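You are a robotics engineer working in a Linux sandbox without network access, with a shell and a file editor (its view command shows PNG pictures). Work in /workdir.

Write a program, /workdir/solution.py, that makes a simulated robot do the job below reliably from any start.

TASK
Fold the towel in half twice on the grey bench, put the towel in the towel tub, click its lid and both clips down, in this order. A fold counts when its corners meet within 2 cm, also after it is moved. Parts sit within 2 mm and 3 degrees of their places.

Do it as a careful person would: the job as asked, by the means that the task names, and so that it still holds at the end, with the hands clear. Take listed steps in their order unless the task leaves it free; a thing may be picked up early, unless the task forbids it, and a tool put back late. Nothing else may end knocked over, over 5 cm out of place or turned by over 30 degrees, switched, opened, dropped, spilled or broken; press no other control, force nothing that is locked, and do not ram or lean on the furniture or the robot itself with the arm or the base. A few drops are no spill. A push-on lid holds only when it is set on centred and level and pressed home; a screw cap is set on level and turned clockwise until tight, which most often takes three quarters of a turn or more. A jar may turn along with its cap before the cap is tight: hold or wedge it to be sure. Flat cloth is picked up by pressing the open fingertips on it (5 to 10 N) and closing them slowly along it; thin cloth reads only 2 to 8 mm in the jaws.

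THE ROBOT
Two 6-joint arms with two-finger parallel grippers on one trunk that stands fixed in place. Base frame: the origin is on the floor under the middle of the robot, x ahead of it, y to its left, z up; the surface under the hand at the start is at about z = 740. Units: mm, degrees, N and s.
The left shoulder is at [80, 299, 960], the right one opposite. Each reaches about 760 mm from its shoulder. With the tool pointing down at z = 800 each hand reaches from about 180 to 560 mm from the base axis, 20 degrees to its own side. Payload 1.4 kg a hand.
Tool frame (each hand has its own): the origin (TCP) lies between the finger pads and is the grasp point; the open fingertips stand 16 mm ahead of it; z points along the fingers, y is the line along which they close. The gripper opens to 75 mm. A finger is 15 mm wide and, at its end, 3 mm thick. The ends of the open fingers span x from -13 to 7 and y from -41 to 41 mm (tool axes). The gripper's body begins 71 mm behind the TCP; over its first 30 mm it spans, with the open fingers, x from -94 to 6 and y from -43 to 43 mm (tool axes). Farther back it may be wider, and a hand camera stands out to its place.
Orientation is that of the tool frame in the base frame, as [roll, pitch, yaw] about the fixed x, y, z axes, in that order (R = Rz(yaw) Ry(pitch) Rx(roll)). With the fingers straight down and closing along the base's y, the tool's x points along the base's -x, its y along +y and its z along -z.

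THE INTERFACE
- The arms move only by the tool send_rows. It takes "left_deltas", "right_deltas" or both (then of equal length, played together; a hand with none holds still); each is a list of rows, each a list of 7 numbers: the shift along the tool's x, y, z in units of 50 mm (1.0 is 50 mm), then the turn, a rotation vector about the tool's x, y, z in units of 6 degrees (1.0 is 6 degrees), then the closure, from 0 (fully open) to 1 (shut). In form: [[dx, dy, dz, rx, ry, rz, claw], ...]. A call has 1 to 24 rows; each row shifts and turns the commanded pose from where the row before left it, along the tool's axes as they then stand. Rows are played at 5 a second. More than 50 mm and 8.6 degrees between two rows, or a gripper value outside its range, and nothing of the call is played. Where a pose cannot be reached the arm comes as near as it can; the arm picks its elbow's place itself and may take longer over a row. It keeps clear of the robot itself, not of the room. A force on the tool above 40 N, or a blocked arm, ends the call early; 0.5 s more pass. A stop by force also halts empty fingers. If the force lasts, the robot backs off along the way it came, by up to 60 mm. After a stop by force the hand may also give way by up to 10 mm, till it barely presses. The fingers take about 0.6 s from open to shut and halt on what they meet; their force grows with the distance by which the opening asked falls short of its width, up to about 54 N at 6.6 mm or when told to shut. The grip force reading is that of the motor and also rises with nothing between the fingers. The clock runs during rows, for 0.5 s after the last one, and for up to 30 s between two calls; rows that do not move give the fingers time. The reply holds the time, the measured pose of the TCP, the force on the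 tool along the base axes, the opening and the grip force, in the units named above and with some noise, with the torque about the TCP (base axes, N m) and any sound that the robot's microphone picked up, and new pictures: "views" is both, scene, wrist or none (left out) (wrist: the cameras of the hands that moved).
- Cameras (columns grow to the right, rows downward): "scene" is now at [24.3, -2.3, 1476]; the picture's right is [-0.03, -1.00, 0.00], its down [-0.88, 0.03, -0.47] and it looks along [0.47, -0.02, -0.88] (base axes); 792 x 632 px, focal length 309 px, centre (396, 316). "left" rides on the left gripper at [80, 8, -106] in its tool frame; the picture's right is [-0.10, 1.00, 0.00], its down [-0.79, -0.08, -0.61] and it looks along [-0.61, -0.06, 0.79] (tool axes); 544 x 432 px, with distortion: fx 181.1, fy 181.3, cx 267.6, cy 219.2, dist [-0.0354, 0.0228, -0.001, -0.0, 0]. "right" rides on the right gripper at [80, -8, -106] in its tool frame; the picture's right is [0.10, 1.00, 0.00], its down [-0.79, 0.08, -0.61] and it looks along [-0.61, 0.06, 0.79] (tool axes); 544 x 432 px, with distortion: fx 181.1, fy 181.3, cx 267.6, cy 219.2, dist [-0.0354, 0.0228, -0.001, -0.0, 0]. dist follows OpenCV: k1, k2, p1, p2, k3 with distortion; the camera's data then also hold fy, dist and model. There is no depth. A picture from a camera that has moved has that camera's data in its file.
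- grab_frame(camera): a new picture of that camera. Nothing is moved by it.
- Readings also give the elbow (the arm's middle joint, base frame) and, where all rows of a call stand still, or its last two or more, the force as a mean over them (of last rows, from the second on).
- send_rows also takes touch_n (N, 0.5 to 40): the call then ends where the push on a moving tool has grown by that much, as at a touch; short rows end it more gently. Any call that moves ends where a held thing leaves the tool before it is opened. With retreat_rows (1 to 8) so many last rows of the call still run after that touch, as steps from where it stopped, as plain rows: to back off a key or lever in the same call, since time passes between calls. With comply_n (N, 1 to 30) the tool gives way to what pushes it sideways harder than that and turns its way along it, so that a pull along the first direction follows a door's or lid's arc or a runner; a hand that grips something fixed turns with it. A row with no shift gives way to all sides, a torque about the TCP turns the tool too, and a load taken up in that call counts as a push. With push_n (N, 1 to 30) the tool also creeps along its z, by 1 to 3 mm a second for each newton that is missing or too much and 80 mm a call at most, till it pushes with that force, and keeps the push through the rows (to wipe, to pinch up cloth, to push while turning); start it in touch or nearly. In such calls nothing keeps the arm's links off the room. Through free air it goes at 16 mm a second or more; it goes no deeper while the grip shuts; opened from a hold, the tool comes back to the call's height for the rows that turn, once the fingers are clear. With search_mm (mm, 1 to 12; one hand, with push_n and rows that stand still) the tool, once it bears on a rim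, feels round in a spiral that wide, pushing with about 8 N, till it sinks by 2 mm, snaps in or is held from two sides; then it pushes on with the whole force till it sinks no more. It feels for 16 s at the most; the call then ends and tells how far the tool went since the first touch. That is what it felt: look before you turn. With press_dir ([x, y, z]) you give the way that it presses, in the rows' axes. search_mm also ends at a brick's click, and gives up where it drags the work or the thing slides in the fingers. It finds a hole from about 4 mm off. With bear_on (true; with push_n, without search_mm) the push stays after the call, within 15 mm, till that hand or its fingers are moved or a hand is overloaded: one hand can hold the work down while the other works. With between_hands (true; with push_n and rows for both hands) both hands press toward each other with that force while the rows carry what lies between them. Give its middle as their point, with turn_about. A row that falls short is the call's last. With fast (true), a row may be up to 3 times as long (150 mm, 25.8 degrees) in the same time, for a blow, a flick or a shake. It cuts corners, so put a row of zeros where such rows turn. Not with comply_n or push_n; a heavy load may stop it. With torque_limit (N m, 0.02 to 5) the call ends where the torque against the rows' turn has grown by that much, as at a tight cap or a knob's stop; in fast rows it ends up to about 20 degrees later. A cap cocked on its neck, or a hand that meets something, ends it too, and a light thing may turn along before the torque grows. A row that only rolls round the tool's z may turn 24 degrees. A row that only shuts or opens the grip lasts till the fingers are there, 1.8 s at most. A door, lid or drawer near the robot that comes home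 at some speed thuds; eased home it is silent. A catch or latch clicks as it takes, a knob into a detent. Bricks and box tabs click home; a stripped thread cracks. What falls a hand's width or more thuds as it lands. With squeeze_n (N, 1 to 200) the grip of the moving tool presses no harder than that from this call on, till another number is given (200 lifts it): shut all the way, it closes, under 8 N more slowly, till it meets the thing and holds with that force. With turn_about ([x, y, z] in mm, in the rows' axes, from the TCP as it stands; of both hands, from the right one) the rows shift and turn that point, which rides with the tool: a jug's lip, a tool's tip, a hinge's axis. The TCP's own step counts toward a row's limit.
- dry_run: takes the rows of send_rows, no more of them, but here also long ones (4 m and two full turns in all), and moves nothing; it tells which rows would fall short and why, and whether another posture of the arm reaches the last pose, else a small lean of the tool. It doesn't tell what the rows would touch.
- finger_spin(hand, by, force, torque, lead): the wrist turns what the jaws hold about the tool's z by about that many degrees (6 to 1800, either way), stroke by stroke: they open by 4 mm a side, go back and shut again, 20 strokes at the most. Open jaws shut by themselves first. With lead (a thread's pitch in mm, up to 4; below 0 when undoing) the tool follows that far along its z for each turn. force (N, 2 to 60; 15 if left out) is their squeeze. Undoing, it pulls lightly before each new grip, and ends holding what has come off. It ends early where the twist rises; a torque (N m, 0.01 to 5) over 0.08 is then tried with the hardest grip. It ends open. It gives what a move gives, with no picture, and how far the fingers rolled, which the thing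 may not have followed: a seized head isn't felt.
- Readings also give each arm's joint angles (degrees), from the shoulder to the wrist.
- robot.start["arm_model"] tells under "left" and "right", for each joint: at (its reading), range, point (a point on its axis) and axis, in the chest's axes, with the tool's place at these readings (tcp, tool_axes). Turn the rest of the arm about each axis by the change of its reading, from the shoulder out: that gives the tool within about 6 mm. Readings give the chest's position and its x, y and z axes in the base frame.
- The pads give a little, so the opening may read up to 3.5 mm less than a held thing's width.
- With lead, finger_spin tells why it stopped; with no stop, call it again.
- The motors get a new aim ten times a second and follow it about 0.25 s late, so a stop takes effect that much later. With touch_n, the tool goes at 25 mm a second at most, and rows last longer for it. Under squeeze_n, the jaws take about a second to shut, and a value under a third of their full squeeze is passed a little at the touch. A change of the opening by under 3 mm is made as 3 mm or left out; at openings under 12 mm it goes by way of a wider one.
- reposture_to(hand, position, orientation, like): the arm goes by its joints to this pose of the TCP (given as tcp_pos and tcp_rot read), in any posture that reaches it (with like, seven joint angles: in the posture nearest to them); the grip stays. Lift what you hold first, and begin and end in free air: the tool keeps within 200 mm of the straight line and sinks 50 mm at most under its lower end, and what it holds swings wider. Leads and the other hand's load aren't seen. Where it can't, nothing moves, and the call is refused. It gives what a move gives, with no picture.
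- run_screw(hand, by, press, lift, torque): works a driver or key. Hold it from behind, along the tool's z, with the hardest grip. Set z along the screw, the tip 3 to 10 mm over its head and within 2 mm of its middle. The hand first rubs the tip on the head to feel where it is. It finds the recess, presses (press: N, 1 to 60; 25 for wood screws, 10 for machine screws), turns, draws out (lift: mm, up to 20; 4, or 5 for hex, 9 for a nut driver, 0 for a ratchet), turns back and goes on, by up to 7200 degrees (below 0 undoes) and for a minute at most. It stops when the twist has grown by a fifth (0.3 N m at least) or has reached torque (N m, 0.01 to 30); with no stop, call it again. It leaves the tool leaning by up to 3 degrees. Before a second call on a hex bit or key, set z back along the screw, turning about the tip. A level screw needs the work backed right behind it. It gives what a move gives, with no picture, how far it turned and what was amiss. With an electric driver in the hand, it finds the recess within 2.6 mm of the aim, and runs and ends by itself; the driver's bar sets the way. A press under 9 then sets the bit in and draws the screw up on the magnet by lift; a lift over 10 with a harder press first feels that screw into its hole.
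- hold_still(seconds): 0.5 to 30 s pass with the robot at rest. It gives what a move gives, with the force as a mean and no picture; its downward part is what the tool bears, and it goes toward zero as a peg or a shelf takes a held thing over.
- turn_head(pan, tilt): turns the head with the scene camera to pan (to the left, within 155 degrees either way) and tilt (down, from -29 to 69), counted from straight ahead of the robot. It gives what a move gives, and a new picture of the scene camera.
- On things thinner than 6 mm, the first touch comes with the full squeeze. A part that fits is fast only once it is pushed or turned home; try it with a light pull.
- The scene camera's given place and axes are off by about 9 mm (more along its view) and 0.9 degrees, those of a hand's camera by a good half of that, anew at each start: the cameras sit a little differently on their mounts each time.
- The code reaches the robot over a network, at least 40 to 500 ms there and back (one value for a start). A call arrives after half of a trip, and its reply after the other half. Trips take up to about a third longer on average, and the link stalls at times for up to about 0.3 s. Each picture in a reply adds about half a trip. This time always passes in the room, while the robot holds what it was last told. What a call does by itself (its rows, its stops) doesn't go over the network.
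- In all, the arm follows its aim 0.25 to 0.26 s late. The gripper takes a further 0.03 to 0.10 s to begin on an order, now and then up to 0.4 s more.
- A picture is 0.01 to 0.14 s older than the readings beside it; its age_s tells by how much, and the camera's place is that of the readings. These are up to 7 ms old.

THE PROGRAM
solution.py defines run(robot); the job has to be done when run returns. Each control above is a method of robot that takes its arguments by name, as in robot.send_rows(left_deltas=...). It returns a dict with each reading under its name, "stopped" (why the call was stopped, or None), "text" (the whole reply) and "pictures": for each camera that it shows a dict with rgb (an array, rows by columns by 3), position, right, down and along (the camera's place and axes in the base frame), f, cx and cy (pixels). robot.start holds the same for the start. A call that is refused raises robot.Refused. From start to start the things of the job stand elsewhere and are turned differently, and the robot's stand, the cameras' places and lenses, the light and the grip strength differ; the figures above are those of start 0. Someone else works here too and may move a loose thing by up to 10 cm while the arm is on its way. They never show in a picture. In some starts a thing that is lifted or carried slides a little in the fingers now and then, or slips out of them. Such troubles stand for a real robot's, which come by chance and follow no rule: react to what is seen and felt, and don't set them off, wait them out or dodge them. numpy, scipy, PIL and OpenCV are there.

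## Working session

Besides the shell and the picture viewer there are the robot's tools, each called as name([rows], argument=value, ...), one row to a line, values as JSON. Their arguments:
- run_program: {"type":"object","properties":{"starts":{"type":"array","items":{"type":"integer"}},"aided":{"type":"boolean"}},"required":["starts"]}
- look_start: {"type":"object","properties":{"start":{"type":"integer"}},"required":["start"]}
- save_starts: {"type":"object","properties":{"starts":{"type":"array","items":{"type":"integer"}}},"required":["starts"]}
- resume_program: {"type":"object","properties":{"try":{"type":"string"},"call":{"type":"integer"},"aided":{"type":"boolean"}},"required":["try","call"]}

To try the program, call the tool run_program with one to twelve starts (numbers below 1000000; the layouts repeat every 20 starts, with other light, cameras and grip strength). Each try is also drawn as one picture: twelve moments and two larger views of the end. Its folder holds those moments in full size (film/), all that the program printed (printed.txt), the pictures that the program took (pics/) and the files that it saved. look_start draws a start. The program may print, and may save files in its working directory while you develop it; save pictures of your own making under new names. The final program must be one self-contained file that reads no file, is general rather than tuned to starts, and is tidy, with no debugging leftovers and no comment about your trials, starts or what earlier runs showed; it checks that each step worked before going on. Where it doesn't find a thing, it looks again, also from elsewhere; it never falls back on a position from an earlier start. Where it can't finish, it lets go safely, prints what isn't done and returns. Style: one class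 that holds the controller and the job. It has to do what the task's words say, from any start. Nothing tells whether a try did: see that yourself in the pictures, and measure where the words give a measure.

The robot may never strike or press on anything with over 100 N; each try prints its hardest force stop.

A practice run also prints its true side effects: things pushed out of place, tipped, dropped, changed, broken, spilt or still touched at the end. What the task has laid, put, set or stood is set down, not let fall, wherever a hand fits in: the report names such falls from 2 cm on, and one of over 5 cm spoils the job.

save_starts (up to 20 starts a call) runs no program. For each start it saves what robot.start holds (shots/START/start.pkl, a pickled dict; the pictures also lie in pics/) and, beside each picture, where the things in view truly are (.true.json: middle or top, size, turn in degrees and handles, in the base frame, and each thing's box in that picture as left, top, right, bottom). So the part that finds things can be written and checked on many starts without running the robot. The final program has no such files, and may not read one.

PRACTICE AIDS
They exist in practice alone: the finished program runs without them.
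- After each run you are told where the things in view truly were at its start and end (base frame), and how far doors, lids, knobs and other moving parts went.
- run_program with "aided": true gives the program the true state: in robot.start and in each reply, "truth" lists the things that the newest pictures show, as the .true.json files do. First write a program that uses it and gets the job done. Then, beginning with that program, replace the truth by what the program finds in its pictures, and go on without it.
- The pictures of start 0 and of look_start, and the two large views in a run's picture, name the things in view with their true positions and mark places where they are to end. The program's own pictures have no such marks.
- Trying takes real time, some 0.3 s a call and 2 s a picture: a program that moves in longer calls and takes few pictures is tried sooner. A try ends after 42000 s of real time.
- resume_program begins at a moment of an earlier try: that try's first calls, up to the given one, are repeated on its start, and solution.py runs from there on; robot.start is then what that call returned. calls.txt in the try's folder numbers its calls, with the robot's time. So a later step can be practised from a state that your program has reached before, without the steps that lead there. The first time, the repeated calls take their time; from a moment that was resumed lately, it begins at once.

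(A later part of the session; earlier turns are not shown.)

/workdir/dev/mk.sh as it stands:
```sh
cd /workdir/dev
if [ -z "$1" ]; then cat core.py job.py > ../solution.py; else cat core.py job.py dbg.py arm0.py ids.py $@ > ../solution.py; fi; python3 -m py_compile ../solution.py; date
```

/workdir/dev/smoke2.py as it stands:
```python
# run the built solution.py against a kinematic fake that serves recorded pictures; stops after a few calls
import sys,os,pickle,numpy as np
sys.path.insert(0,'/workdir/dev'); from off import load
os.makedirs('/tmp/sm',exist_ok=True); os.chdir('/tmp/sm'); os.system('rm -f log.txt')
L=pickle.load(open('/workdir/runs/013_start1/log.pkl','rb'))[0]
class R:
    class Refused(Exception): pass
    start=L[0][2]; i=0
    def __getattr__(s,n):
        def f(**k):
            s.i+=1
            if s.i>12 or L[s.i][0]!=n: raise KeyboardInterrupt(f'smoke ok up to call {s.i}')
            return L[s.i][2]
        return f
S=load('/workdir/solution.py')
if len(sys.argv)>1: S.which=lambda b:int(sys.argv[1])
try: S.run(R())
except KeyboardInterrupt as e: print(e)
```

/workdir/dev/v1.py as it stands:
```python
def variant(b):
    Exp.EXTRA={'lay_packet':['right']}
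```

```bash
cd /workdir/dev; sed -n 341,650p job.py; cat dbg.py
```

```text
        x, inset = self.packet.mean(1)
        self.travel(right={**self.waypoint("right", self.spot(x + 20, inset, 110), self.bench[1]), "opening": FULL_OPENING})
        outline = self.place_of(self.see_towel(self.view("right"), 6))[:, :2]
        self.packet = np.c_[outline.min(0), outline.max(0)]
        if not (np.abs(np.ptp(self.packet, axis=1) - np.array(TOWEL) / 2) < 28).all():
            raise RuntimeError("the corners of the towel do not meet")

    def slide_packet(self, overhang=OVERHANG):
        """Slide the folded towel under the fingertips until its hems, on average, stand out so far over the bench's end."""
        for _ in range(3):
            x, hems = self.packet[0].mean(), self.packet[1, 1] - PACKET_LENGTH
            if abs(hems + overhang) < 3.5:
                return
            behind = max(overhang, -hems) + FULL_OPENING / 2 + 16
            start, end = self.spot(x - 5, hems + behind, 6), self.spot(x - 5, behind - overhang + 3, 6)
            R = self.attitude("right", [start, end], self.bench[1])
            self.move(20, right=[dict(p=start + Z * 50, R=R), dict(p=start + Z * 15)])
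            self.move(8, right=[dict(p=start), dict(force=-Z * SLIDE_FORCE), dict(force=(unit(end - start) / 2 - Z) * SLIDE_FORCE),
                                dict(p=end), {}, dict(force=NO_FORCE), dict(p=end + Z * 24)])
            self.see_packet()

    def take_packet(self):
        """Grip all four layers by their faces where they overhang the bench, and let the towel hang."""
        yaw = self.bench[1]

        def way(*places):
            return [self.waypoint("right", self.spot(x, inset, height), yaw, self.drape_tilt, roll) for inset, height, roll in places]

        def holds_all():
            return FOUR_LAYERS[0] < self.opening("right") < FOUR_LAYERS[1]

        for more, height in ((4, 2), (8, 0), (0, -3), (0, 0)):
            x = self.packet[0, 0] + PACKET_GRIP
            p, outside = self.spot(x, -4, height), self.spot(x, -36, height)
            R = self.attitude("right", [p, outside], yaw, 15, 55)
            self.move(35, 8, right=[dict(p=outside + Z * 60, R=R, opening=FULL_OPENING), dict(p=outside)])
            self.move(10, right=[dict(p=p - Z * 2), {}] + [dict(p=p - Z * opening / 30, opening=opening) for opening in (60, 48, 36, 24)])
            self.move(hold=4, squeeze=PACKET_SQUEEZE, right=dict(opening=0))
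            self.drape = self.packet[1, 1] - self.place_of(self.pose("right")[0])[1]
            self.drape_tilt = np.degrees(np.arcsin(R[:, 2] @ toward(yaw)))
            if holds_all() and self.move(18, right=way((0, 25, 50))) and holds_all():
                break
            self.move(10, right=[dict(p=p + Z * 4, R=R), dict(opening=30), {}, dict(p=outside)])
            self.see_packet()
            self.slide_packet(OVERHANG + more)
        else:
            raise RuntimeError("cannot grip all layers of the folded towel")
        if not self.move(18, right=way((22, 80, 25), (90, 155, 0), (120, self.drape + 30, 0), (90, self.drape + 85, 0))):
            raise RuntimeError("the towel slipped from the fingers")

    def lay_packet(self):
        """Set the hanging towel's fold down at one end of the tub and draw the rest down toward the other."""

        def at(along, height, roll=0):
            lengthwise, side = self.tub_lie()
            yaw = lengthwise - 90 * side
            p = over(self.tub_pose()[0] + toward(lengthwise) * along + toward(yaw) * (PACKET_GRIP - 70), height)
            choices = [facing(yaw, self.drape_tilt, side * angle) for angle in np.arange(roll, 50, 5)]
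            return dict(p=p, R=next((R for R in choices if self.reaches("right", p, R)), choices[0]))

        drape, end, aside = self.drape, 105 - self.drape, self.aim["right"]
        self.move(22, 6, hold=2, right=at(55, drape + 85))
        if not self.refine(self.view("scene"), ("tub",), (3, 2, 1.5), 0.15):
            self.move(22, 6, right=aside)
            self.look_for("tub")
            self.move(22, 6, hold=2, right=at(55, drape + 85))
        way = [at(65, drape + 42), at(102, drape + 22), at(100, drape + 10), at(42, drape - 28, 15),
               at(end + 40, 80, 36), at(end + 11, 40, 36), at(end + 4, 24, 28), at(end, 13, 20)]
        if self.opening("right") < EMPTY or not self.move(14, right=way):
            raise RuntimeError("the towel slipped from the fingers")
        self.move(12, right=[dict(opening=16), dict(opening=30), {}, at(end - 8, 30, 20), at(end - 14, 60, 20), at(end - 14, 100, 20)])

    # ---- The tub ----

    def take_tub(self):
        """Grip the tub's left wall."""

        def at_wall(height, inward=0):
            rim, R = self.tub_pose()
            yaw = wrapped(heading(R[:, 0]), 90)
            half = np.abs(toward(yaw + 90) @ R[:, :2]) @ TUB_RIM[:2] / 2
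            p = rim + toward(yaw + 90) * half - toward(yaw) * 30 - Z * 24
            return dict(p=p + Z * height - toward(yaw + 90) * inward, R=self.attitude("left", [p, p + Z * 100], yaw, 15))

        for _ in range(4):
            self.travel(left=dict(at_wall(100, 60), opening=45))
            if self.refine(self.view("left"), ("tub",), (14, 8, 4, 2), 0.25):
                self.move(20, hold=1, left=[at_wall(50), at_wall(10), at_wall(0), {}, dict(opening=0)])
                if EMPTY < self.opening("left") < 10:
                    return
            self.release("left")
            self.park("left")
            self.look_for("tub", "lid")
        raise RuntimeError("cannot grip the tub")

    def fetch_tub(self):
        """Slide the held tub round the lid to where both hands reach it."""
        (rim, R), (tip, hand_R), taken = self.tub_pose(), self.pose("left"), self.lid_outline()
        turn = turned(Z * wrapped(self.bench[1] - heading(R[:, 0]), 90))
        half = np.abs(turned(Z * -self.bench[1]) @ turn @ R)[:2, :2] @ (CLIP_PIVOT[0], TUB_RIM[1] / 2 + 2)
        x, inset, _ = self.place_of(rim)
        lane = max(x - 8, min(x + 8, taken[:, 0].max() + half[0] + 8))
        goal = (max(380, self.homes["lid"][0][0] + 10),
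                max(half[1] + 10, min(taken[:, 1].min() - half[1] - 20, self.place_of(Y * -30)[1])))
        self.move(18, 4, hold=1, left=[dict(p=self.spot(*place, TUB_HEIGHT) + turn @ (tip - rim), R=turn @ hand_R)
                                       for place in ((lane, inset - 50), (lane, goal[1]), goal)])
        new_tip, new_R = self.pose("left")
        turn = turned(Z * turn_of(new_R @ hand_R.T)[2])
        self.suppose("tub", (*(new_tip + turn @ (rim - tip))[:2], heading(turn @ R[:, 0])), (8, 8, 4))
        self.release("left", opening=30, lift=100)
        seen = self.refine(self.view("left"), ("tub",), (18, 10, 4, 2), 0.3)
        self.park("left")
        if not (seen and self.refine(self.view("scene"), ("tub",), (3, 2, 1.5))):
            self.look_for("tub")

    def pack(self):
        """Put the folded towel in the tub."""
        self.slide_packet()
        self.park("left")
        self.look_for("tub", "lid")
        self.take_tub()
        self.take_packet()
        self.fetch_tub()
        self.lay_packet()
        self.park("right")
        view = self.view("scene")
        self.suppose("tub", self.state[self.slots["tub"]], (6, 6, 3))
        if not self.refine(view, ("tub",), (4, 2, 1.5), 0.35):
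            self.look_for("tub")
        rim, R = self.tub_pose()
        if not (np.abs((self.see_towel(view, 12) - rim) @ R)[:, :2] < np.array(TUB_RIM[:2]) / 2 + 8).all():
            raise RuntimeError("the towel does not lie inside the tub")

    # ---- The lid ----

    def lid_turn(self, R):
        """The turn, mostly none or a quarter to the left, that brings the lid in line with these axes."""
        return wrapped(heading(R[:, 0]) - heading(self.lid_pose()[1][:, 0]) - 45, 180) + 45

    def take_handle(self, yaw, goal, goal_R):
        """Grip the lid's handle with the hand's heading nearest to yaw, tilted so that it can bring it to the goal."""
        there = self.attitude("left", [over(goal, SEAT + HANDLE_GRIP + 30)], yaw + self.lid_turn(goal_R), 20)
        tilt = np.degrees(np.arccos(-there[2, 2]))
        for height in (110, 0):
            lid, lid_R = self.lid_pose()
            quarters = round((yaw - heading(lid_R[:, 0])) / 90)
            p, R = lid + lid_R[:, 2] * HANDLE_GRIP, lid_R @ facing(90 * quarters, tilt)
            if height:
                self.travel(left=dict(p=p + Z * height, R=R, opening=FULL_OPENING if quarters % 2 else 45))
                if not self.refine(self.view("left"), ("lid",), (14, 8, 4, 2)):
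                    return False
        self.move(20, left=[dict(p=p + Z * 35, R=R), dict(p=p + Z * 10), dict(p=p), {}, {}, dict(opening=0)])
        tip, R = self.pose("left")
        self.grip = R.T @ (lid - tip), R.T @ lid_R
        if self.opening("left") > 10 and self.see_held_lid("left"):
            return np.linalg.norm(self.grip[0]) < HANDLE_GRIP + 8
        return False

    def see_held_lid(self, *cameras):
        """Measure how the lid sits in the hand."""
        tip, hand_R = self.pose("left")
        p, R = tip + hand_R @ self.grip[0], hand_R @ self.grip[1]
        yaw = heading(R[:, 0])
        self.suppose("lid", (*(p - Z * BENCH), *turn_of(R @ turned(-Z * yaw))[:2], yaw), (4, 4, 3, 2, 2, 2))
        shares = [self.refine(self.view(name), ("lid",), (4, 2, 2) if name == "scene" else (24, 14, 8, 4, 2), 0.15)
                  for name in cameras]
        p, R = self.lid_pose()
        self.grip, self.held = (hand_R.T @ (p - tip), hand_R.T @ R), (p, R, self.aim["left"])
        return any(shares)

    def carry_lid(self, p, R):
        """The waypoint that brings the held lid from where it was last seen to this pose."""
        lid, lid_R, aim = self.held
        return dict(p=p + R @ lid_R.T @ (aim["p"] - lid), R=R @ lid_R.T @ aim["R"])

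    def set_lid(self):
        """Carry the held lid over the tub, centre it by sight, and press it on. True where it snapped home."""
        rim, R = self.tub_pose()
        seat, (lid, lid_R) = over(rim, SEAT), self.lid_pose()
        R = turned(Z * (heading(lid_R[:, 0]) + self.lid_turn(R)))
        if not self.move(20, 6, hold=2, left=[self.carry_lid(over(lid, SEAT + 35), turned(Z * heading(lid_R[:, 0]))),
                                              self.carry_lid(seat + Z * 35, R), self.carry_lid(seat + Z * 25, R)]):
            return False
        for height in (17, 15):
            if not (self.see_held_lid("left", "scene") and self.move(8, hold=1, left=self.carry_lid(seat + Z * height, R))):
                return False
        self.heard = ""
        self.move(4, left=[self.carry_lid(seat, R), dict(force=-Z * 2)])
        for radius in (6, 12):
            if "snap" not in self.heard:
                self.move(left=[self.carry_lid(seat + toward(angle) * radius, R) for angle in range(0, 400, 40)]
                          + [self.carry_lid(seat, R)])
        for force in (12, 25):
            self.move(left=dict(force=-Z * force))
            if "snap" in self.heard:
                break
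        self.move(left=dict(force=-Z))
        return self.see_held_lid("left", "scene") and "snap" in self.heard

    def put_lid_on(self):
        for _ in range(6):
            rest = self.lid_pose()
            if self.take_handle(-90, *self.tub_pose()):
                if self.set_lid():
                    return
                if self.opening("left") > 10:
                    lid, R = self.lid_pose()
                    self.move(20, 6, left=[self.carry_lid(over(lid, SEAT + 35), R),
                                           self.carry_lid(over(rest[0], SEAT + 35), rest[1]), self.carry_lid(*rest)])
            self.release("left")
            self.park("left")
            self.look_for("lid", "tub")
        raise RuntimeError("the lid does not snap onto the tub")

    def slide_tub(self, yaw, *places):
        """Slide the closed tub by its handle through these places, turning it to yaw on the way to the first."""
        R = turned(Z * yaw)
        self.move(14, 5, hold=1, left=[self.carry_lid(over(place, SEAT), R) for place in places])
        self.see_held_lid("left")
        self.release("left", lift=110)
        return self.see_closed_lid("left")

    def see_closed_lid(self, hand):
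        x, y, *_, yaw = self.state[self.slots["lid"]]
        self.suppose("lid", (x, y, SEAT, 0, 0, yaw), (8, 8, 0.1, 0.05, 0.05, 4))
        return self.refine(self.view(hand), ("lid",), (20, 10, 4, 2))

    def close_clip(self, hand, force):
        """Sweep the clip on this hand's side down with one fingertip, bear on the lid with the other, and squeeze.

        True where it clicked."""
        side, opening, lid = SIDE[hand], 58.0, self.lid_pose()[0]
        lookout = self.waypoint(hand, lid + Y * side * 40 + Z * 130, self.bench[1], 20)
        self.travel(**{hand: dict(lookout, opening=opening)})
        if not self.see_closed_lid(hand):
            self.park(hand)
            self.look_for("closed_lid")
            return False
        lid, R = self.lid_pose()
        yaw, roll = wrapped(heading(R[:, 0]) + 90, 180), -30.0 * side
        outward = toward(yaw + 90 * side)
        pivot = lid + outward * CLIP_PIVOT[0] + Z * CLIP_PIVOT[1] - facing(yaw, 0, roll)[:, 1] * side * opening / 2
        points = [pivot + outward * out + Z * up for out, up in ((22, 55), (22, 15), (22, -4), (18, -15), (11, -23))]
        self.heard = ""
        self.move(30, 8, **{hand: [dict(p=points[0] + Z * 20, R=self.attitude(hand, points, yaw, 10, roll)), dict(p=points[0])]})
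        self.move(6, squeeze=200, **{hand: [dict(p=p) for p in points[1:]] + [dict(force=-Z * force)]})
        for squeeze in (8, 14, 20, 26):
            if "click" not in self.heard:
                self.move(**{hand: [dict(opening=opening - squeeze, p=points[-1] + Z * 0.5 * (k % 2)) for k in range(3)]})
        self.move(30, 8, **{hand: [dict(opening=opening + 10), {}, dict(force=NO_FORCE), dict(p=points[0] + Z * 40)]})
        return "click" in self.heard

    def close_clips(self):
        """Bring the tub in front of the robot, with a clip to either side, and close them."""
        (lid, R), (x, y, _) = self.lid_pose(), self.homes["lid"][0]
        yaw = heading(R[:, 0])
        self.slide_tub(yaw + wrapped(self.bench[1] + 135 - yaw, 180) - 45, (max(410, x + 40), min(y - 50, 100)))
        for hand in HANDS:
            if not any(self.close_clip(hand, force) for force in (16, 20, 24, 28)):
                raise RuntimeError(f"the {hand} clip does not click down")
            self.park(hand)

    def return_tub(self):
        """Slide the closed tub back to where it stood, a finger's width short of the wall."""
        home, R = self.homes["tub"]
        home = home - toward(self.bench[1]) * 10
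        for _ in range(3):
            if self.take_handle(-self.lid_turn(R), home, R):
                lid, lid_R = self.lid_pose()
                self.slide_tub(heading(lid_R[:, 0]) + self.lid_turn(R), (home[0] - 70, lid[1]), (home[0] - 20, home[1]), home)
                return
            self.release("left")
            self.park("left")
            self.look_for("closed_lid")
        raise RuntimeError("cannot grip the lid's handle")

    # ---- The job ----

    def give_up(self):
        """Set down whatever is held, let go, and take the hands away."""
        for hand in HANDS:
            try:
                if self.aim[hand]["opening"] == 0 and self.opening(hand) > EMPTY:
                    tip = self.pose(hand)[0]
                    self.move(15, **{hand: dict(p=over(tip, min(tip[2] - BENCH, 30)), force=NO_FORCE)})
                self.release(hand)
                self.park(hand)
            except (RuntimeError, self.robot.Refused) as trouble:
                print(f"The {hand} hand could not be taken away: {trouble}")

    def run(self):
        steps = [("find the things", self.survey), ("fold the towel once", self.first_fold),
                 ("fold it again", self.second_fold), ("put it in the tub", self.pack),
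                 ("click the lid on", self.put_lid_on), ("click both clips down", self.close_clips),
                 ("slide the tub back", self.return_tub)]
        for k, (_, step) in enumerate(steps):
            try:
                step()
            except (RuntimeError, self.robot.Refused) as trouble:
                print(f"Stopped: {trouble}. Not done: {', '.join(name for name, _ in steps[k:])}.")
                self.give_up()
                return
        self.park(*HANDS)
        print("The towel lies folded in the tub, and the lid and both clips are down.")


def run(robot):
    TowelPacker(robot).run()


import pickle,time,builtins,traceback,sys
np.set_printoptions(precision=1,suppress=True,linewidth=200)
def log(*a):
    with open('log.txt','a') as f: builtins.print(*a,file=f)
def print(*a): log('PRINT',*a); builtins.print(*a)
def short(v):
    if isinstance(v,dict): return v.get('name') or '{'+' '.join(k+':'+short(x) for k,x in v.items())+'}'
    if isinstance(v,(tuple,list)): return '('+' '.join(map(short,v))+')'
    if isinstance(v,np.ndarray): return short(v.tolist()) if v.size<13 else 'arr'
    if isinstance(v,(float,np.floating)): return '%.2f'%v if abs(v)<1 else '%.1f'%v if abs(v)<30 else '%.0f'%v
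    return str(v)
class Rec:
    def __init__(s,r): s.r=r; s.start=dict(r.start); s.start.setdefault('arm_model',ARM0); s.Refused=r.Refused; s.log=[('start',{},s.start)]; s.truth={}; s.note(s.start)
    def note(s,r):
        for x in r.get('truth') or []: s.truth[x['name']]=x
    def __getattr__(s,n):
        def f(**k):
            r=getattr(s.r,n)(**k); s.log.append((n,k,r)); s.note(r)
            e=[l[:150].replace('; the commanded pose is now the measured one','').replace(', approached as far as the arm can','') for l in r['text'].split('\n') if not l.startswith(('left_','right_','chest','t:','head','stops so')) and 'joints allow' not in l]
            if any(e) and n!='grab_frame': log('   >>',len(s.log)-1,e)
            return r
        return f
class Exp(TowelPacker):
    EXTRA={}
    def __init__(s,robot):
        super().__init__(Rec(robot)); s.t0=time.time(); s.snaps={}; s.last={}
    def tell(s):
        T=s.robot.truth; o={}
        if 'towel' in T:
            c=np.array(T['towel']['own_corners']); d=lambda i,j:int(np.linalg.norm(c[i]-c[j]))
            o['tw']='d %d %d %d %d x%d c0%s c3%s top %d'%(d(0,1),d(3,2),d(0,3),d(1,2),max(d(0,2),d(1,3)),short(c[0]),short(c[3]),T['towel']['top_z'])
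        if 'towel tub' in T: t=T['towel tub']; o['tub']='tub'+short(t['centre']+[t['yaw'],t['tilt']])
        if all(k in T for k in('towel tub','blue tub lid','left tub clip','right tub clip')):
            l,a,c=[T[k] for k in('blue tub lid','left tub clip','right tub clip')]; m=(np.array(a['pivot'])+c['pivot'])/2; r=m-[*t['centre'][:2],799]
            o['lid']=('lid-tub'+short([*r,wrapped(l['yaw']-t['yaw'],180),l['tilt']]) if np.linalg.norm(r)<60 else 'lid'+short([*m,l['yaw'],l['tilt']]))+' clips %.0f %.0f'%(a['now'],c['now'])
        out=[v for k,v in o.items() if s.last.get(k)!=v]; s.last=o; return ' '.join(out)
    def move(s,*a,**k):
        r=super().move(*a,**k); f=sys._getframe(1); hs=[h for h in HANDS if h in k]
        while f.f_code.co_name in('travel','g'): f=f.f_back
        name=f.f_code.co_name
        for c in s.EXTRA.get(name,()): s.robot.grab_frame(camera=c)
        s.snaps[len(s.robot.log)-1]=pickle.dumps({k:v for k,v in s.__dict__.items() if k not in('robot','reply','snaps','tracing','t0','last')})
        log('#%d t%.0f r%.0f %s'%(len(s.robot.log)-1,s.reply['t'],time.time()-s.t0,name),'' if r else 'LOST',*['%s%s e%.0f o%.1f'%(h[0],short(s.pose(h)[0]-Z*740),np.linalg.norm(s.pose(h)[0]-s.aim[h]['p']),s.opening(h)) for h in hs],'|',s.tell())
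        return r
def wrap(n,show):
    def g(s,*a,**k):
        r=getattr(TowelPacker,n)(s,*a,**k); log('   ',n,show(s,a,r)); return r
    setattr(Exp,n,g)
wrap('refine',lambda s,a,r:short((a[0],a[1],r))+''.join(short(s.state[s.slots[t]]) for t in a[1] if t!='towel'))
wrap('see_pinch',lambda s,a,r:short((a[0],r,s.opening(a[0]))))
wrap('pinch_hem',lambda s,a,r:short((r,s.opening('right'))))
wrap('see_side',lambda s,a,r:short((a[0],np.linalg.norm(r[0]-r[1]))))
wrap('towel_end',lambda s,a,r:short((a[0],r)))
wrap('find_bench_end',lambda s,a,r:short(s.bench))
wrap('see_packet',lambda s,a,r:short(s.packet)+short(np.ptp(s.packet,axis=1)))
wrap('take_packet',lambda s,a,r:short((s.drape,s.drape_tilt)))
def run(robot):
    b=Exp(robot)
    try:
        variant(b); b.run()
        if b.robot.truth: b.robot.grab_frame(camera='scene'); b.last={}; log('END',b.tell())
    except Exception as e: log(traceback.format_exc()); print('CRASH',repr(e)[:200])
    finally: b.save()
Exp.save=lambda s:pickle.dump((s.robot.log,s.snaps),open('log.pkl','wb'))
```

```bash
cd /workdir/dev; sh mk.sh v1.py; python3 smoke2.py 2>&1 | tail -3; cp core.py core_025.py; cp job.py job_025.py
```

```text
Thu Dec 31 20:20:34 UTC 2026
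smoke ok up to call 9
```

run_program(starts=[66,67,68,75,77,69,72,63,71,74], aided=true)

```text
start 66: the program ran to its end; ended at 267 s after 113 calls; force stops 0; side effects: none; picture: runs/025_start66/film.png
truly, at the start (base frame, mm): towel middle [389.0, -155.0, 742.0], its own corners [[247.0, -332.0, 743.0], [527.0, -331.0, 741.0], [538.0, 20.0, 741.0], [243.0, 21.0, 741.0]], 95% lying open; grey bench top [469.0, 300.0, 740.0], turned -90.0 degrees; towel tub top [614.0, 160.0, 744.0], turned 168.0 degrees; towel tub middle [614.0, 160.0, 769.0], turned 168.0 degrees; blue tub lid middle [332.0, 173.0, 758.0], turned -92.0 degrees; right tub clip middle [327.0, 40.0, 754.0], turned to 99.9 degrees (shut 0.0, open 100.0); left tub clip middle [337.0, 305.0, 754.0], turned to 99.9 degrees (shut 0.0, open 100.0); crumpled t-shirt middle [372.0, 495.0, 770.0], its own corners (two of the hem, then the upper outer ends) [[295.0, 515.0, 742.0], [361.0, 466.0, 744.0], [360.0, 409.0, 741.0], [317.0, 584.0, 741.0]], the middle of its top edge [471.0, 470.0, 749.0], 18% lying open
truly, at the end (base frame, mm): grey bench top [469.0, 300.0, 740.0], turned -90.0 degrees; towel tub middle [608.0, 151.0, 769.0], turned 167.0 degrees; blue tub lid middle [608.0, 151.0, 808.0], turned -13.0 degrees; crumpled t-shirt middle [372.0, 495.0, 770.0], its own corners (two of the hem, then the upper outer ends) [[295.0, 515.0, 742.0], [361.0, 466.0, 744.0], [360.0, 409.0, 741.0], [317.0, 584.0, 741.0]], the middle of its top edge [471.0, 470.0, 749.0], 18% lying open; folded orange t-shirt middle [372.0, 785.0, 771.0], turned -89.0 degrees; folded orange t-shirt middle [381.0, 778.0, 750.0], turned -91.0 degrees
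truly, parts that move: right tub clip turns from 0 (shut) to 100 (open) degrees: 99.9 at the start, -0 to 99.9 on the way, -0 at the end; left tub clip turns from 0 (shut) to 100 (open) degrees: 99.9 at the start, -0 to 99.9 on the way, -0 at the end
The towel lies folded in the tub, and the lid and both clips are down.

start 67: the program ran to its end; ended at 268 s after 114 calls; force stops 0; side effects: none; picture: runs/025_start67/film.png
truly, at the start (base frame, mm): towel middle [389.0, -155.0, 742.0], its own corners [[247.0, -332.0, 743.0], [527.0, -331.0, 741.0], [538.0, 20.0, 741.0], [243.0, 21.0, 741.0]], 95% lying open; grey bench top [469.0, 300.0, 740.0], turned -90.0 degrees; towel tub top [595.0, 138.0, 744.0], turned -3.0 degrees; towel tub middle [595.0, 138.0, 769.0], turned -3.0 degrees; blue tub lid middle [339.0, 156.0, 758.0], turned -94.0 degrees; left tub clip middle [347.0, 289.0, 754.0], turned to 99.9 degrees (shut 0.0, open 100.0); right tub clip middle [331.0, 24.0, 754.0], turned to 99.9 degrees (shut 0.0, open 100.0); crumpled t-shirt middle [372.0, 495.0, 770.0], its own corners (two of the hem, then the upper outer ends) [[295.0, 515.0, 742.0], [361.0, 466.0, 744.0], [360.0, 409.0, 741.0], [317.0, 584.0, 741.0]], the middle of its top edge [471.0, 470.0, 749.0], 18% lying open
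truly, at the end (base frame, mm): grey bench top [469.0, 300.0, 740.0], turned -90.0 degrees; towel tub middle [582.0, 133.0, 769.0], turned -4.0 degrees; blue tub lid middle [582.0, 133.0, 808.0], turned -4.0 degrees; crumpled t-shirt middle [372.0, 495.0, 770.0], its own corners (two of the hem, then the upper outer ends) [[295.0, 515.0, 742.0], [361.0, 466.0, 744.0], [360.0, 409.0, 741.0], [317.0, 584.0, 741.0]], the middle of its top edge [471.0, 470.0, 749.0], 18% lying open; folded orange t-shirt middle [372.0, 785.0, 771.0], turned -89.0 degrees; folded orange t-shirt middle [381.0, 778.0, 750.0], turned -91.0 degrees
truly, parts that move: left tub clip turns from 0 (shut) to 100 (open) degrees: 99.9 at the start, -0 to 99.9 on the way, -0 at the end; right tub clip turns from 0 (shut) to 100 (open) degrees: 99.9 at the start, -0 to 99.9 on the way, -0 at the end
The towel lies folded in the tub, and the lid and both clips are down.

start 68: the program ran to its end; ended at 347 s after 133 calls; force stops 0; side effects: none; picture: runs/025_start68/film.png
truly, at the start (base frame, mm): towel middle [413.0, -111.0, 742.0], its own corners [[268.0, -286.0, 743.0], [549.0, -289.0, 741.0], [564.0, 62.0, 741.0], [269.0, 67.0, 741.0]], 94% lying open; grey bench top [469.0, 300.0, 740.0], turned -90.0 degrees; towel tub top [602.0, 266.0, 744.0], turned -3.0 degrees; towel tub middle [602.0, 266.0, 769.0], turned -3.0 degrees; blue tub lid middle [335.0, 210.0, 758.0], turned -97.0 degrees; crumpled t-shirt middle [372.0, 495.0, 770.0], its own corners (two of the hem, then the upper outer ends) [[295.0, 515.0, 742.0], [361.0, 466.0, 744.0], [360.0, 409.0, 741.0], [317.0, 584.0, 741.0]], the middle of its top edge [471.0, 470.0, 749.0], 18% lying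 open; right tub clip middle [319.0, 79.0, 754.0], turned to 99.9 degrees (shut 0.0, open 100.0); left tub clip middle [351.0, 342.0, 754.0], turned to 99.9 degrees (shut 0.0, open 100.0); folded orange t-shirt middle [372.0, 785.0, 771.0], turned -89.0 degrees; folded orange t-shirt middle [381.0, 778.0, 750.0], turned -91.0 degrees
truly, at the end (base frame, mm): grey bench top [469.0, 300.0, 740.0], turned -90.0 degrees; towel tub middle [587.0, 260.0, 769.0], turned -4.0 degrees; blue tub lid middle [587.0, 260.0, 808.0], turned -3.0 degrees; crumpled t-shirt middle [372.0, 495.0, 770.0], its own corners (two of the hem, then the upper outer ends) [[295.0, 515.0, 742.0], [361.0, 466.0, 744.0], [360.0, 409.0, 741.0], [317.0, 584.0, 741.0]], the middle of its top edge [471.0, 470.0, 749.0], 18% lying open; folded orange t-shirt middle [372.0, 785.0, 771.0], turned -89.0 degrees; folded orange t-shirt middle [381.0, 778.0, 750.0], turned -91.0 degrees; left tub clip middle [467.0, 266.0, 785.0], turned to -0.0 degrees (shut 0.0, open 100.0)
truly, parts that move: right tub clip turns from 0 (shut) to 100 (open) degrees: 99.9 at the start, -0 to 99.9 on the way, -0 at the end; left tub clip turns from 0 (shut) to 100 (open) degrees: 99.9 at the start, -0 to 99.9 on the way, -0 at the end
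The towel lies folded in the tub, and the lid and both clips are down.

start 75: the program ran to its end; ended at 276 s after 116 calls; force stops 0; side effects: none; picture: runs/025_start75/film.png
truly, at the start (base frame, mm): towel middle [518.0, -155.0, 742.0], its own corners [[375.0, -332.0, 743.0], [656.0, -332.0, 741.0], [667.0, 20.0, 741.0], [372.0, 21.0, 741.0]], 94% lying open; grey bench top [569.0, 300.0, 740.0], turned -90.0 degrees; towel tub top [696.0, 251.0, 744.0], turned 6.0 degrees; towel tub middle [696.0, 251.0, 769.0], turned 6.0 degrees; blue tub lid middle [429.0, 185.0, 758.0], turned -84.0 degrees; crumpled t-shirt middle [472.0, 495.0, 770.0], its own corners (two of the hem, then the upper outer ends) [[395.0, 515.0, 742.0], [461.0, 466.0, 744.0], [460.0, 409.0, 741.0], [417.0, 584.0, 741.0]], the middle of its top edge [571.0, 470.0, 749.0], 18% lying open; right tub clip middle [442.0, 53.0, 754.0], turned to 99.9 degrees (shut 0.0, open 100.0); left tub clip middle [416.0, 316.0, 754.0], turned to 99.9 degrees (shut 0.0, open 100.0); folded orange t-shirt middle [472.0, 785.0, 771.0], turned -89.0 degrees
truly, at the end (base frame, mm): grey bench top [569.0, 300.0, 740.0], turned -90.0 degrees; towel tub top [693.0, 250.0, 744.0], turned 6.0 degrees; towel tub middle [693.0, 250.0, 769.0], turned 6.0 degrees; blue tub lid middle [693.0, 250.0, 808.0], turned 6.0 degrees; crumpled t-shirt middle [472.0, 495.0, 770.0], its own corners (two of the hem, then the upper outer ends) [[395.0, 515.0, 742.0], [461.0, 466.0, 744.0], [460.0, 409.0, 741.0], [417.0, 584.0, 741.0]], the middle of its top edge [571.0, 470.0, 749.0], 18% lying open; folded orange t-shirt middle [472.0, 785.0, 771.0], turned -89.0 degrees; folded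 orange t-shirt middle [481.0, 778.0, 750.0], turned -91.0 degrees
truly, parts that move: right tub clip turns from 0 (shut) to 100 (open) degrees: 99.9 at the start, -0 to 99.9 on the way, -0 at the end; left tub clip turns from 0 (shut) to 100 (open) degrees: 99.9 at the start, -0 to 99.9 on the way, -0 at the end; mailer right front ear turns from 90 (shut) to 0 (open) degrees: -0 at the start, -0 to -0 on the way, -0 at the end; mailer front wall turns from 90 (shut) to 0 (open) degrees: 0 at the start, 0 to 0 on the way, 0 at the end
The towel lies folded in the tub, and the lid and both clips are down.

start 77: the program ran to its end; ended at 278 s after 110 calls; force stops 0; side effects: none; picture: runs/025_start77/film.png
truly, at the start (base frame, mm): towel middle [428.0, -167.0, 742.0], its own corners [[268.0, -328.0, 743.0], [547.0, -357.0, 741.0], [594.0, -9.0, 741.0], [301.0, 23.0, 741.0]], 94% lying open; grey bench top [469.0, 250.0, 740.0], turned -90.0 degrees; towel tub top [607.0, 186.0, 744.0], turned -84.0 degrees; towel tub middle [607.0, 186.0, 769.0], turned -84.0 degrees; blue tub lid middle [346.0, 156.0, 758.0], turned -89.0 degrees; right tub clip middle [349.0, 23.0, 754.0], turned to 99.9 degrees (shut 0.0, open 100.0); crumpled t-shirt middle [372.0, 445.0, 770.0], its own corners (two of the hem, then the upper outer ends) [[295.0, 465.0, 742.0], [361.0, 416.0, 744.0], [360.0, 359.0, 741.0], [317.0, 534.0, 741.0]], the middle of its top edge [471.0, 420.0, 749.0], 18% lying open; left tub clip middle [343.0, 288.0, 754.0], turned to 99.9 degrees (shut 0.0, open 100.0); folded orange t-shirt middle [372.0, 735.0, 771.0], turned -89.0 degrees; folded orange t-shirt middle [381.0, 728.0, 750.0], turned -91.0 degrees
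truly, at the end (base frame, mm): grey bench top [469.0, 250.0, 740.0], turned -90.0 degrees; towel tub middle [594.0, 184.0, 769.0], turned -83.0 degrees; blue tub lid middle [594.0, 184.0, 808.0], turned -83.0 degrees; crumpled t-shirt middle [372.0, 445.0, 770.0], its own corners (two of the hem, then the upper outer ends) [[295.0, 465.0, 742.0], [361.0, 416.0, 744.0], [360.0, 359.0, 741.0], [317.0, 534.0, 741.0]], the middle of its top edge [471.0, 420.0, 749.0], 18% lying open; folded orange t-shirt middle [372.0, 735.0, 771.0], turned -89.0 degrees; folded orange t-shirt middle [381.0, 728.0, 750.0], turned -91.0 degrees
truly, parts that move: right tub clip turns from 0 (shut) to 100 (open) degrees: 99.9 at the start, -0 to 99.9 on the way, -0 at the end; left tub clip turns from 0 (shut) to 100 (open) degrees: 99.9 at the start, -0 to 99.9 on the way, -0 at the end
The towel lies folded in the tub, and the lid and both clips are down.

start 69: the program ran to its end; ended at 354 s after 136 calls; force stops 0; side effects: none; picture: runs/025_start69/film.png
truly, at the start (base frame, mm): towel middle [477.0, -39.0, 742.0], its own corners [[327.0, -210.0, 743.0], [607.0, -221.0, 741.0], [634.0, 129.0, 741.0], [339.0, 143.0, 741.0]], 94% lying open; grey bench top [519.0, 400.0, 740.0], turned -90.0 degrees; towel tub top [657.0, 331.0, 744.0], turned -100.0 degrees; towel tub middle [657.0, 331.0, 769.0], turned -100.0 degrees; blue tub lid middle [384.0, 353.0, 758.0], turned -88.0 degrees; right tub clip middle [388.0, 221.0, 754.0], turned to 99.9 degrees (shut 0.0, open 100.0); left tub clip middle [380.0, 486.0, 754.0], turned to 99.9 degrees (shut 0.0, open 100.0); crumpled t-shirt middle [422.0, 595.0, 770.0], its own corners (two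 of the hem, then the upper outer ends) [[345.0, 615.0, 742.0], [411.0, 566.0, 744.0], [410.0, 509.0, 741.0], [367.0, 684.0, 741.0]], the middle of its top edge [521.0, 570.0, 749.0], 18% lying open
truly, at the end (base frame, mm): grey bench top [519.0, 400.0, 740.0], turned -90.0 degrees; towel tub middle [662.0, 313.0, 769.0], turned -102.0 degrees; blue tub lid middle [662.0, 313.0, 808.0], turned -102.0 degrees; crumpled t-shirt middle [422.0, 595.0, 770.0], its own corners (two of the hem, then the upper outer ends) [[345.0, 615.0, 742.0], [411.0, 566.0, 744.0], [410.0, 509.0, 741.0], [367.0, 684.0, 741.0]], the middle of its top edge [521.0, 570.0, 749.0], 18% lying open; folded orange t-shirt middle [422.0, 885.0, 771.0], turned -89.0 degrees; folded orange t-shirt middle [431.0, 878.0, 750.0], turned -91.0 degrees
truly, parts that move: right tub clip turns from 0 (shut) to 100 (open) degrees: 99.9 at the start, -0 to 99.9 on the way, -0 at the end; left tub clip turns from 0 (shut) to 100 (open) degrees: 99.9 at the start, -0 to 99.9 on the way, -0 at the end; mailer right front ear turns from 90 (shut) to 0 (open) degrees: -0 at the start, -0 to -0 on the way, -0 at the end; mailer front wall turns from 90 (shut) to 0 (open) degrees: 0 at the start, 0 to 0 on the way, 0 at the end
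The towel lies folded in the tub, and the lid and both clips are down.

start 72: the program ran to its end; ended at 291 s after 140 calls; force stops 0; side effects: none; picture: runs/025_start72/film.png
truly, at the start (base frame, mm): towel middle [360.0, -105.0, 742.0], its own corners [[204.0, -270.0, 743.0], [483.0, -292.0, 741.0], [522.0, 57.0, 741.0], [228.0, 82.0, 741.0]], 94% lying open; grey bench top [469.0, 350.0, 740.0], turned -90.0 degrees; towel tub top [602.0, 313.0, 744.0], turned -81.0 degrees; towel tub middle [602.0, 313.0, 769.0], turned -81.0 degrees; blue tub lid middle [350.0, 229.0, 758.0], turned -92.0 degrees; crumpled t-shirt middle [372.0, 545.0, 770.0], its own corners (two of the hem, then the upper outer ends) [[295.0, 565.0, 742.0], [361.0, 516.0, 744.0], [360.0, 459.0, 741.0], [317.0, 634.0, 741.0]], the middle of its top edge [471.0, 520.0, 749.0], 18% lying open; right tub clip middle [345.0, 97.0, 754.0], turned to 99.9 degrees (shut 0.0, open 100.0); left tub clip middle [355.0, 362.0, 754.0], turned to 99.9 degrees (shut 0.0, open 100.0); folded orange t-shirt middle [372.0, 835.0, 771.0], turned -89.0 degrees; folded orange t-shirt middle [381.0, 828.0, 750.0], turned -91.0 degrees
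truly, at the end (base frame, mm): grey bench top [469.0, 350.0, 740.0], turned -90.0 degrees; towel tub middle [585.0, 314.0, 769.0], turned -80.0 degrees; blue tub lid middle [585.0, 314.0, 808.0], turned -80.0 degrees; crumpled t-shirt middle [372.0, 545.0, 770.0], its own corners (two of the hem, then the upper outer ends) [[295.0, 565.0, 742.0], [361.0, 516.0, 744.0], [360.0, 459.0, 741.0], [317.0, 634.0, 741.0]], the middle of its top edge [471.0, 520.0, 749.0], 18% lying open; folded orange t-shirt middle [372.0, 835.0, 771.0], turned -89.0 degrees; folded orange t-shirt middle [381.0, 828.0, 750.0], turned -91.0 degrees; left tub clip middle [565.0, 432.0, 785.0], turned to -0.0 degrees (shut 0.0, open 100.0)
truly, parts that move: right tub clip turns from 0 (shut) to 100 (open) degrees: 99.9 at the start, -0 to 99.9 on the way, -0 at the end; left tub clip turns from 0 (shut) to 100 (open) degrees: 99.9 at the start, -0 to 99.9 on the way, -0 at the end
The towel lies folded in the tub, and the lid and both clips are down.

start 63: the program ran to its end; ended at 292 s after 129 calls; force stops 0; side effects: none; picture: runs/025_start63/film.png
truly, at the start (base frame, mm): towel middle [463.0, -212.0, 742.0], its own corners [[319.0, -388.0, 743.0], [600.0, -389.0, 741.0], [613.0, -38.0, 741.0], [318.0, -35.0, 741.0]], 95% lying open; grey bench top [519.0, 250.0, 740.0], turned -90.0 degrees; towel tub top [652.0, 154.0, 744.0], turned 69.0 degrees; towel tub middle [652.0, 154.0, 769.0], turned 69.0 degrees; blue tub lid middle [389.0, 155.0, 758.0], turned -90.0 degrees; crumpled t-shirt middle [422.0, 445.0, 770.0], its own corners (two of the hem, then the upper outer ends) [[345.0, 465.0, 742.0], [411.0, 416.0, 744.0], [410.0,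 359.0, 741.0], [367.0, 534.0, 741.0]], the middle of its top edge [521.0, 420.0, 749.0], 18% lying open; right tub clip middle [389.0, 22.0, 754.0], turned to 99.9 degrees (shut 0.0, open 100.0); left tub clip middle [389.0, 288.0, 754.0], turned to 99.9 degrees (shut 0.0, open 100.0); folded orange t-shirt middle [422.0, 735.0, 771.0], turned -89.0 degrees; folded orange t-shirt middle [431.0, 728.0, 750.0], turned -91.0 degrees
truly, at the end (base frame, mm): grey bench top [519.0, 250.0, 740.0], turned -90.0 degrees; towel tub middle [650.0, 141.0, 769.0], turned 68.0 degrees; blue tub lid middle [650.0, 141.0, 808.0], turned -112.0 degrees; crumpled t-shirt middle [422.0, 445.0, 770.0], its own corners (two of the hem, then the upper outer ends) [[345.0, 465.0, 742.0], [411.0, 416.0, 744.0], [410.0, 359.0, 741.0], [367.0, 534.0, 741.0]], the middle of its top edge [521.0, 420.0, 749.0], 18% lying open; folded orange t-shirt middle [422.0, 735.0, 771.0], turned -89.0 degrees; folded orange t-shirt middle [431.0, 728.0, 750.0], turned -91.0 degrees
truly, parts that move: right tub clip turns from 0 (shut) to 100 (open) degrees: 99.9 at the start, -0 to 99.9 on the way, -0 at the end; left tub clip turns from 0 (shut) to 100 (open) degrees: 99.9 at the start, -0 to 99.9 on the way, -0 at the end; mailer front wall turns from 90 (shut) to 0 (open) degrees: 0 at the start, 0 to 0 on the way, 0 at the end
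The towel lies folded in the tub, and the lid and both clips are down.

start 71: the program ran to its end; ended at 269 s after 115 calls; force stops 0; side effects: none; picture: runs/025_start71/film.png
truly, at the start (base frame, mm): towel middle [461.0, -158.0, 742.0], its own corners [[324.0, -340.0, 743.0], [605.0, -330.0, 741.0], [604.0, 22.0, 741.0], [309.0, 13.0, 741.0]], 94% lying open; grey bench top [519.0, 300.0, 740.0], turned -90.0 degrees; towel tub top [653.0, 190.0, 744.0], turned -9.0 degrees; towel tub middle [653.0, 190.0, 769.0], turned -9.0 degrees; blue tub lid middle [387.0, 178.0, 758.0], turned -91.0 degrees; left tub clip middle [389.0, 311.0, 754.0], turned to 99.9 degrees (shut 0.0, open 100.0); right tub clip middle [384.0, 46.0, 754.0], turned to 99.9 degrees (shut 0.0, open 100.0); crumpled t-shirt middle [422.0, 495.0, 770.0], its own corners (two of the hem, then the upper outer ends) [[345.0, 515.0, 742.0], [411.0, 466.0, 744.0], [410.0, 409.0, 741.0], [367.0, 584.0, 741.0]], the middle of its top edge [521.0, 470.0, 749.0], 18% lying open
truly, at the end (base frame, mm): grey bench top [519.0, 300.0, 740.0], turned -90.0 degrees; towel tub middle [648.0, 179.0, 769.0], turned -10.0 degrees; blue tub lid middle [648.0, 179.0, 808.0], turned -10.0 degrees; crumpled t-shirt middle [422.0, 495.0, 770.0], its own corners (two of the hem, then the upper outer ends) [[345.0, 515.0, 742.0], [411.0, 466.0, 744.0], [410.0, 409.0, 741.0], [367.0, 584.0, 741.0]], the middle of its top edge [521.0, 470.0, 749.0], 18% lying open; folded orange t-shirt middle [422.0, 785.0, 771.0], turned -89.0 degrees; folded orange t-shirt middle [431.0, 778.0, 750.0], turned -91.0 degrees
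truly, parts that move: left tub clip turns from 0 (shut) to 100 (open) degrees: 99.9 at the start, -0 to 99.9 on the way, -0 at the end; right tub clip turns from 0 (shut) to 100 (open) degrees: 99.9 at the start, -0 to 99.9 on the way, -0 at the end; mailer front wall turns from 90 (shut) to 0 (open) degrees: 0 at the start, 0 to 0 on the way, 0 at the end
The towel lies folded in the tub, and the lid and both clips are down.

start 74: the program ran to its end; ended at 273 s after 111 calls; force stops 0; side effects: none; picture: runs/025_start74/film.png
truly, at the start (base frame, mm): towel middle [414.0, -149.0, 742.0], its own corners [[266.0, -321.0, 743.0], [546.0, -330.0, 741.0], [569.0, 21.0, 741.0], [274.0, 32.0, 741.0]], 94% lying open; grey bench top [519.0, 300.0, 740.0], turned -90.0 degrees; towel tub top [643.0, 203.0, 744.0], turned -171.0 degrees; towel tub middle [643.0, 203.0, 769.0], turned -171.0 degrees; blue tub lid middle [380.0, 209.0, 758.0], turned -91.0 degrees; left tub clip middle [383.0, 341.0, 754.0], turned to 99.9 degrees (shut 0.0, open 100.0); right tub clip middle [378.0, 76.0, 754.0], turned to 99.9 degrees (shut 0.0, open 100.0); crumpled t-shirt middle [422.0, 495.0, 770.0], its own corners (two of the hem, then the upper outer ends) [[345.0, 515.0, 742.0], [411.0, 466.0, 744.0], [410.0, 409.0, 741.0], [367.0, 584.0, 741.0]], the middle of its top edge [521.0, 470.0, 749.0], 18% lying open
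truly, at the end (base frame, mm): grey bench top [519.0, 300.0, 740.0], turned -90.0 degrees; towel tub middle [628.0, 199.0, 769.0], turned -172.0 degrees; blue tub lid middle [628.0, 199.0, 808.0], turned 8.0 degrees; crumpled t-shirt middle [422.0, 495.0, 770.0], its own corners (two of the hem, then the upper outer ends) [[345.0, 515.0, 742.0], [411.0, 466.0, 744.0], [410.0, 409.0, 741.0], [367.0, 584.0, 741.0]], the middle of its top edge [521.0, 470.0, 749.0], 18% lying open; folded orange t-shirt middle [422.0, 785.0, 771.0], turned -89.0 degrees; folded orange t-shirt middle [431.0, 778.0, 750.0], turned -91.0 degrees
truly, parts that move: left tub clip turns from 0 (shut) to 100 (open) degrees: 99.9 at the start, -0 to 99.9 on the way, -0 at the end; right tub clip turns from 0 (shut) to 100 (open) degrees: 99.9 at the start, -0 to 99.9 on the way, -0 at the end; mailer front wall turns from 90 (shut) to 0 (open) degrees: 0 at the start, 0 to 0 on the way, 0 at the end
The towel lies folded in the tub, and the lid and both clips are down.
```

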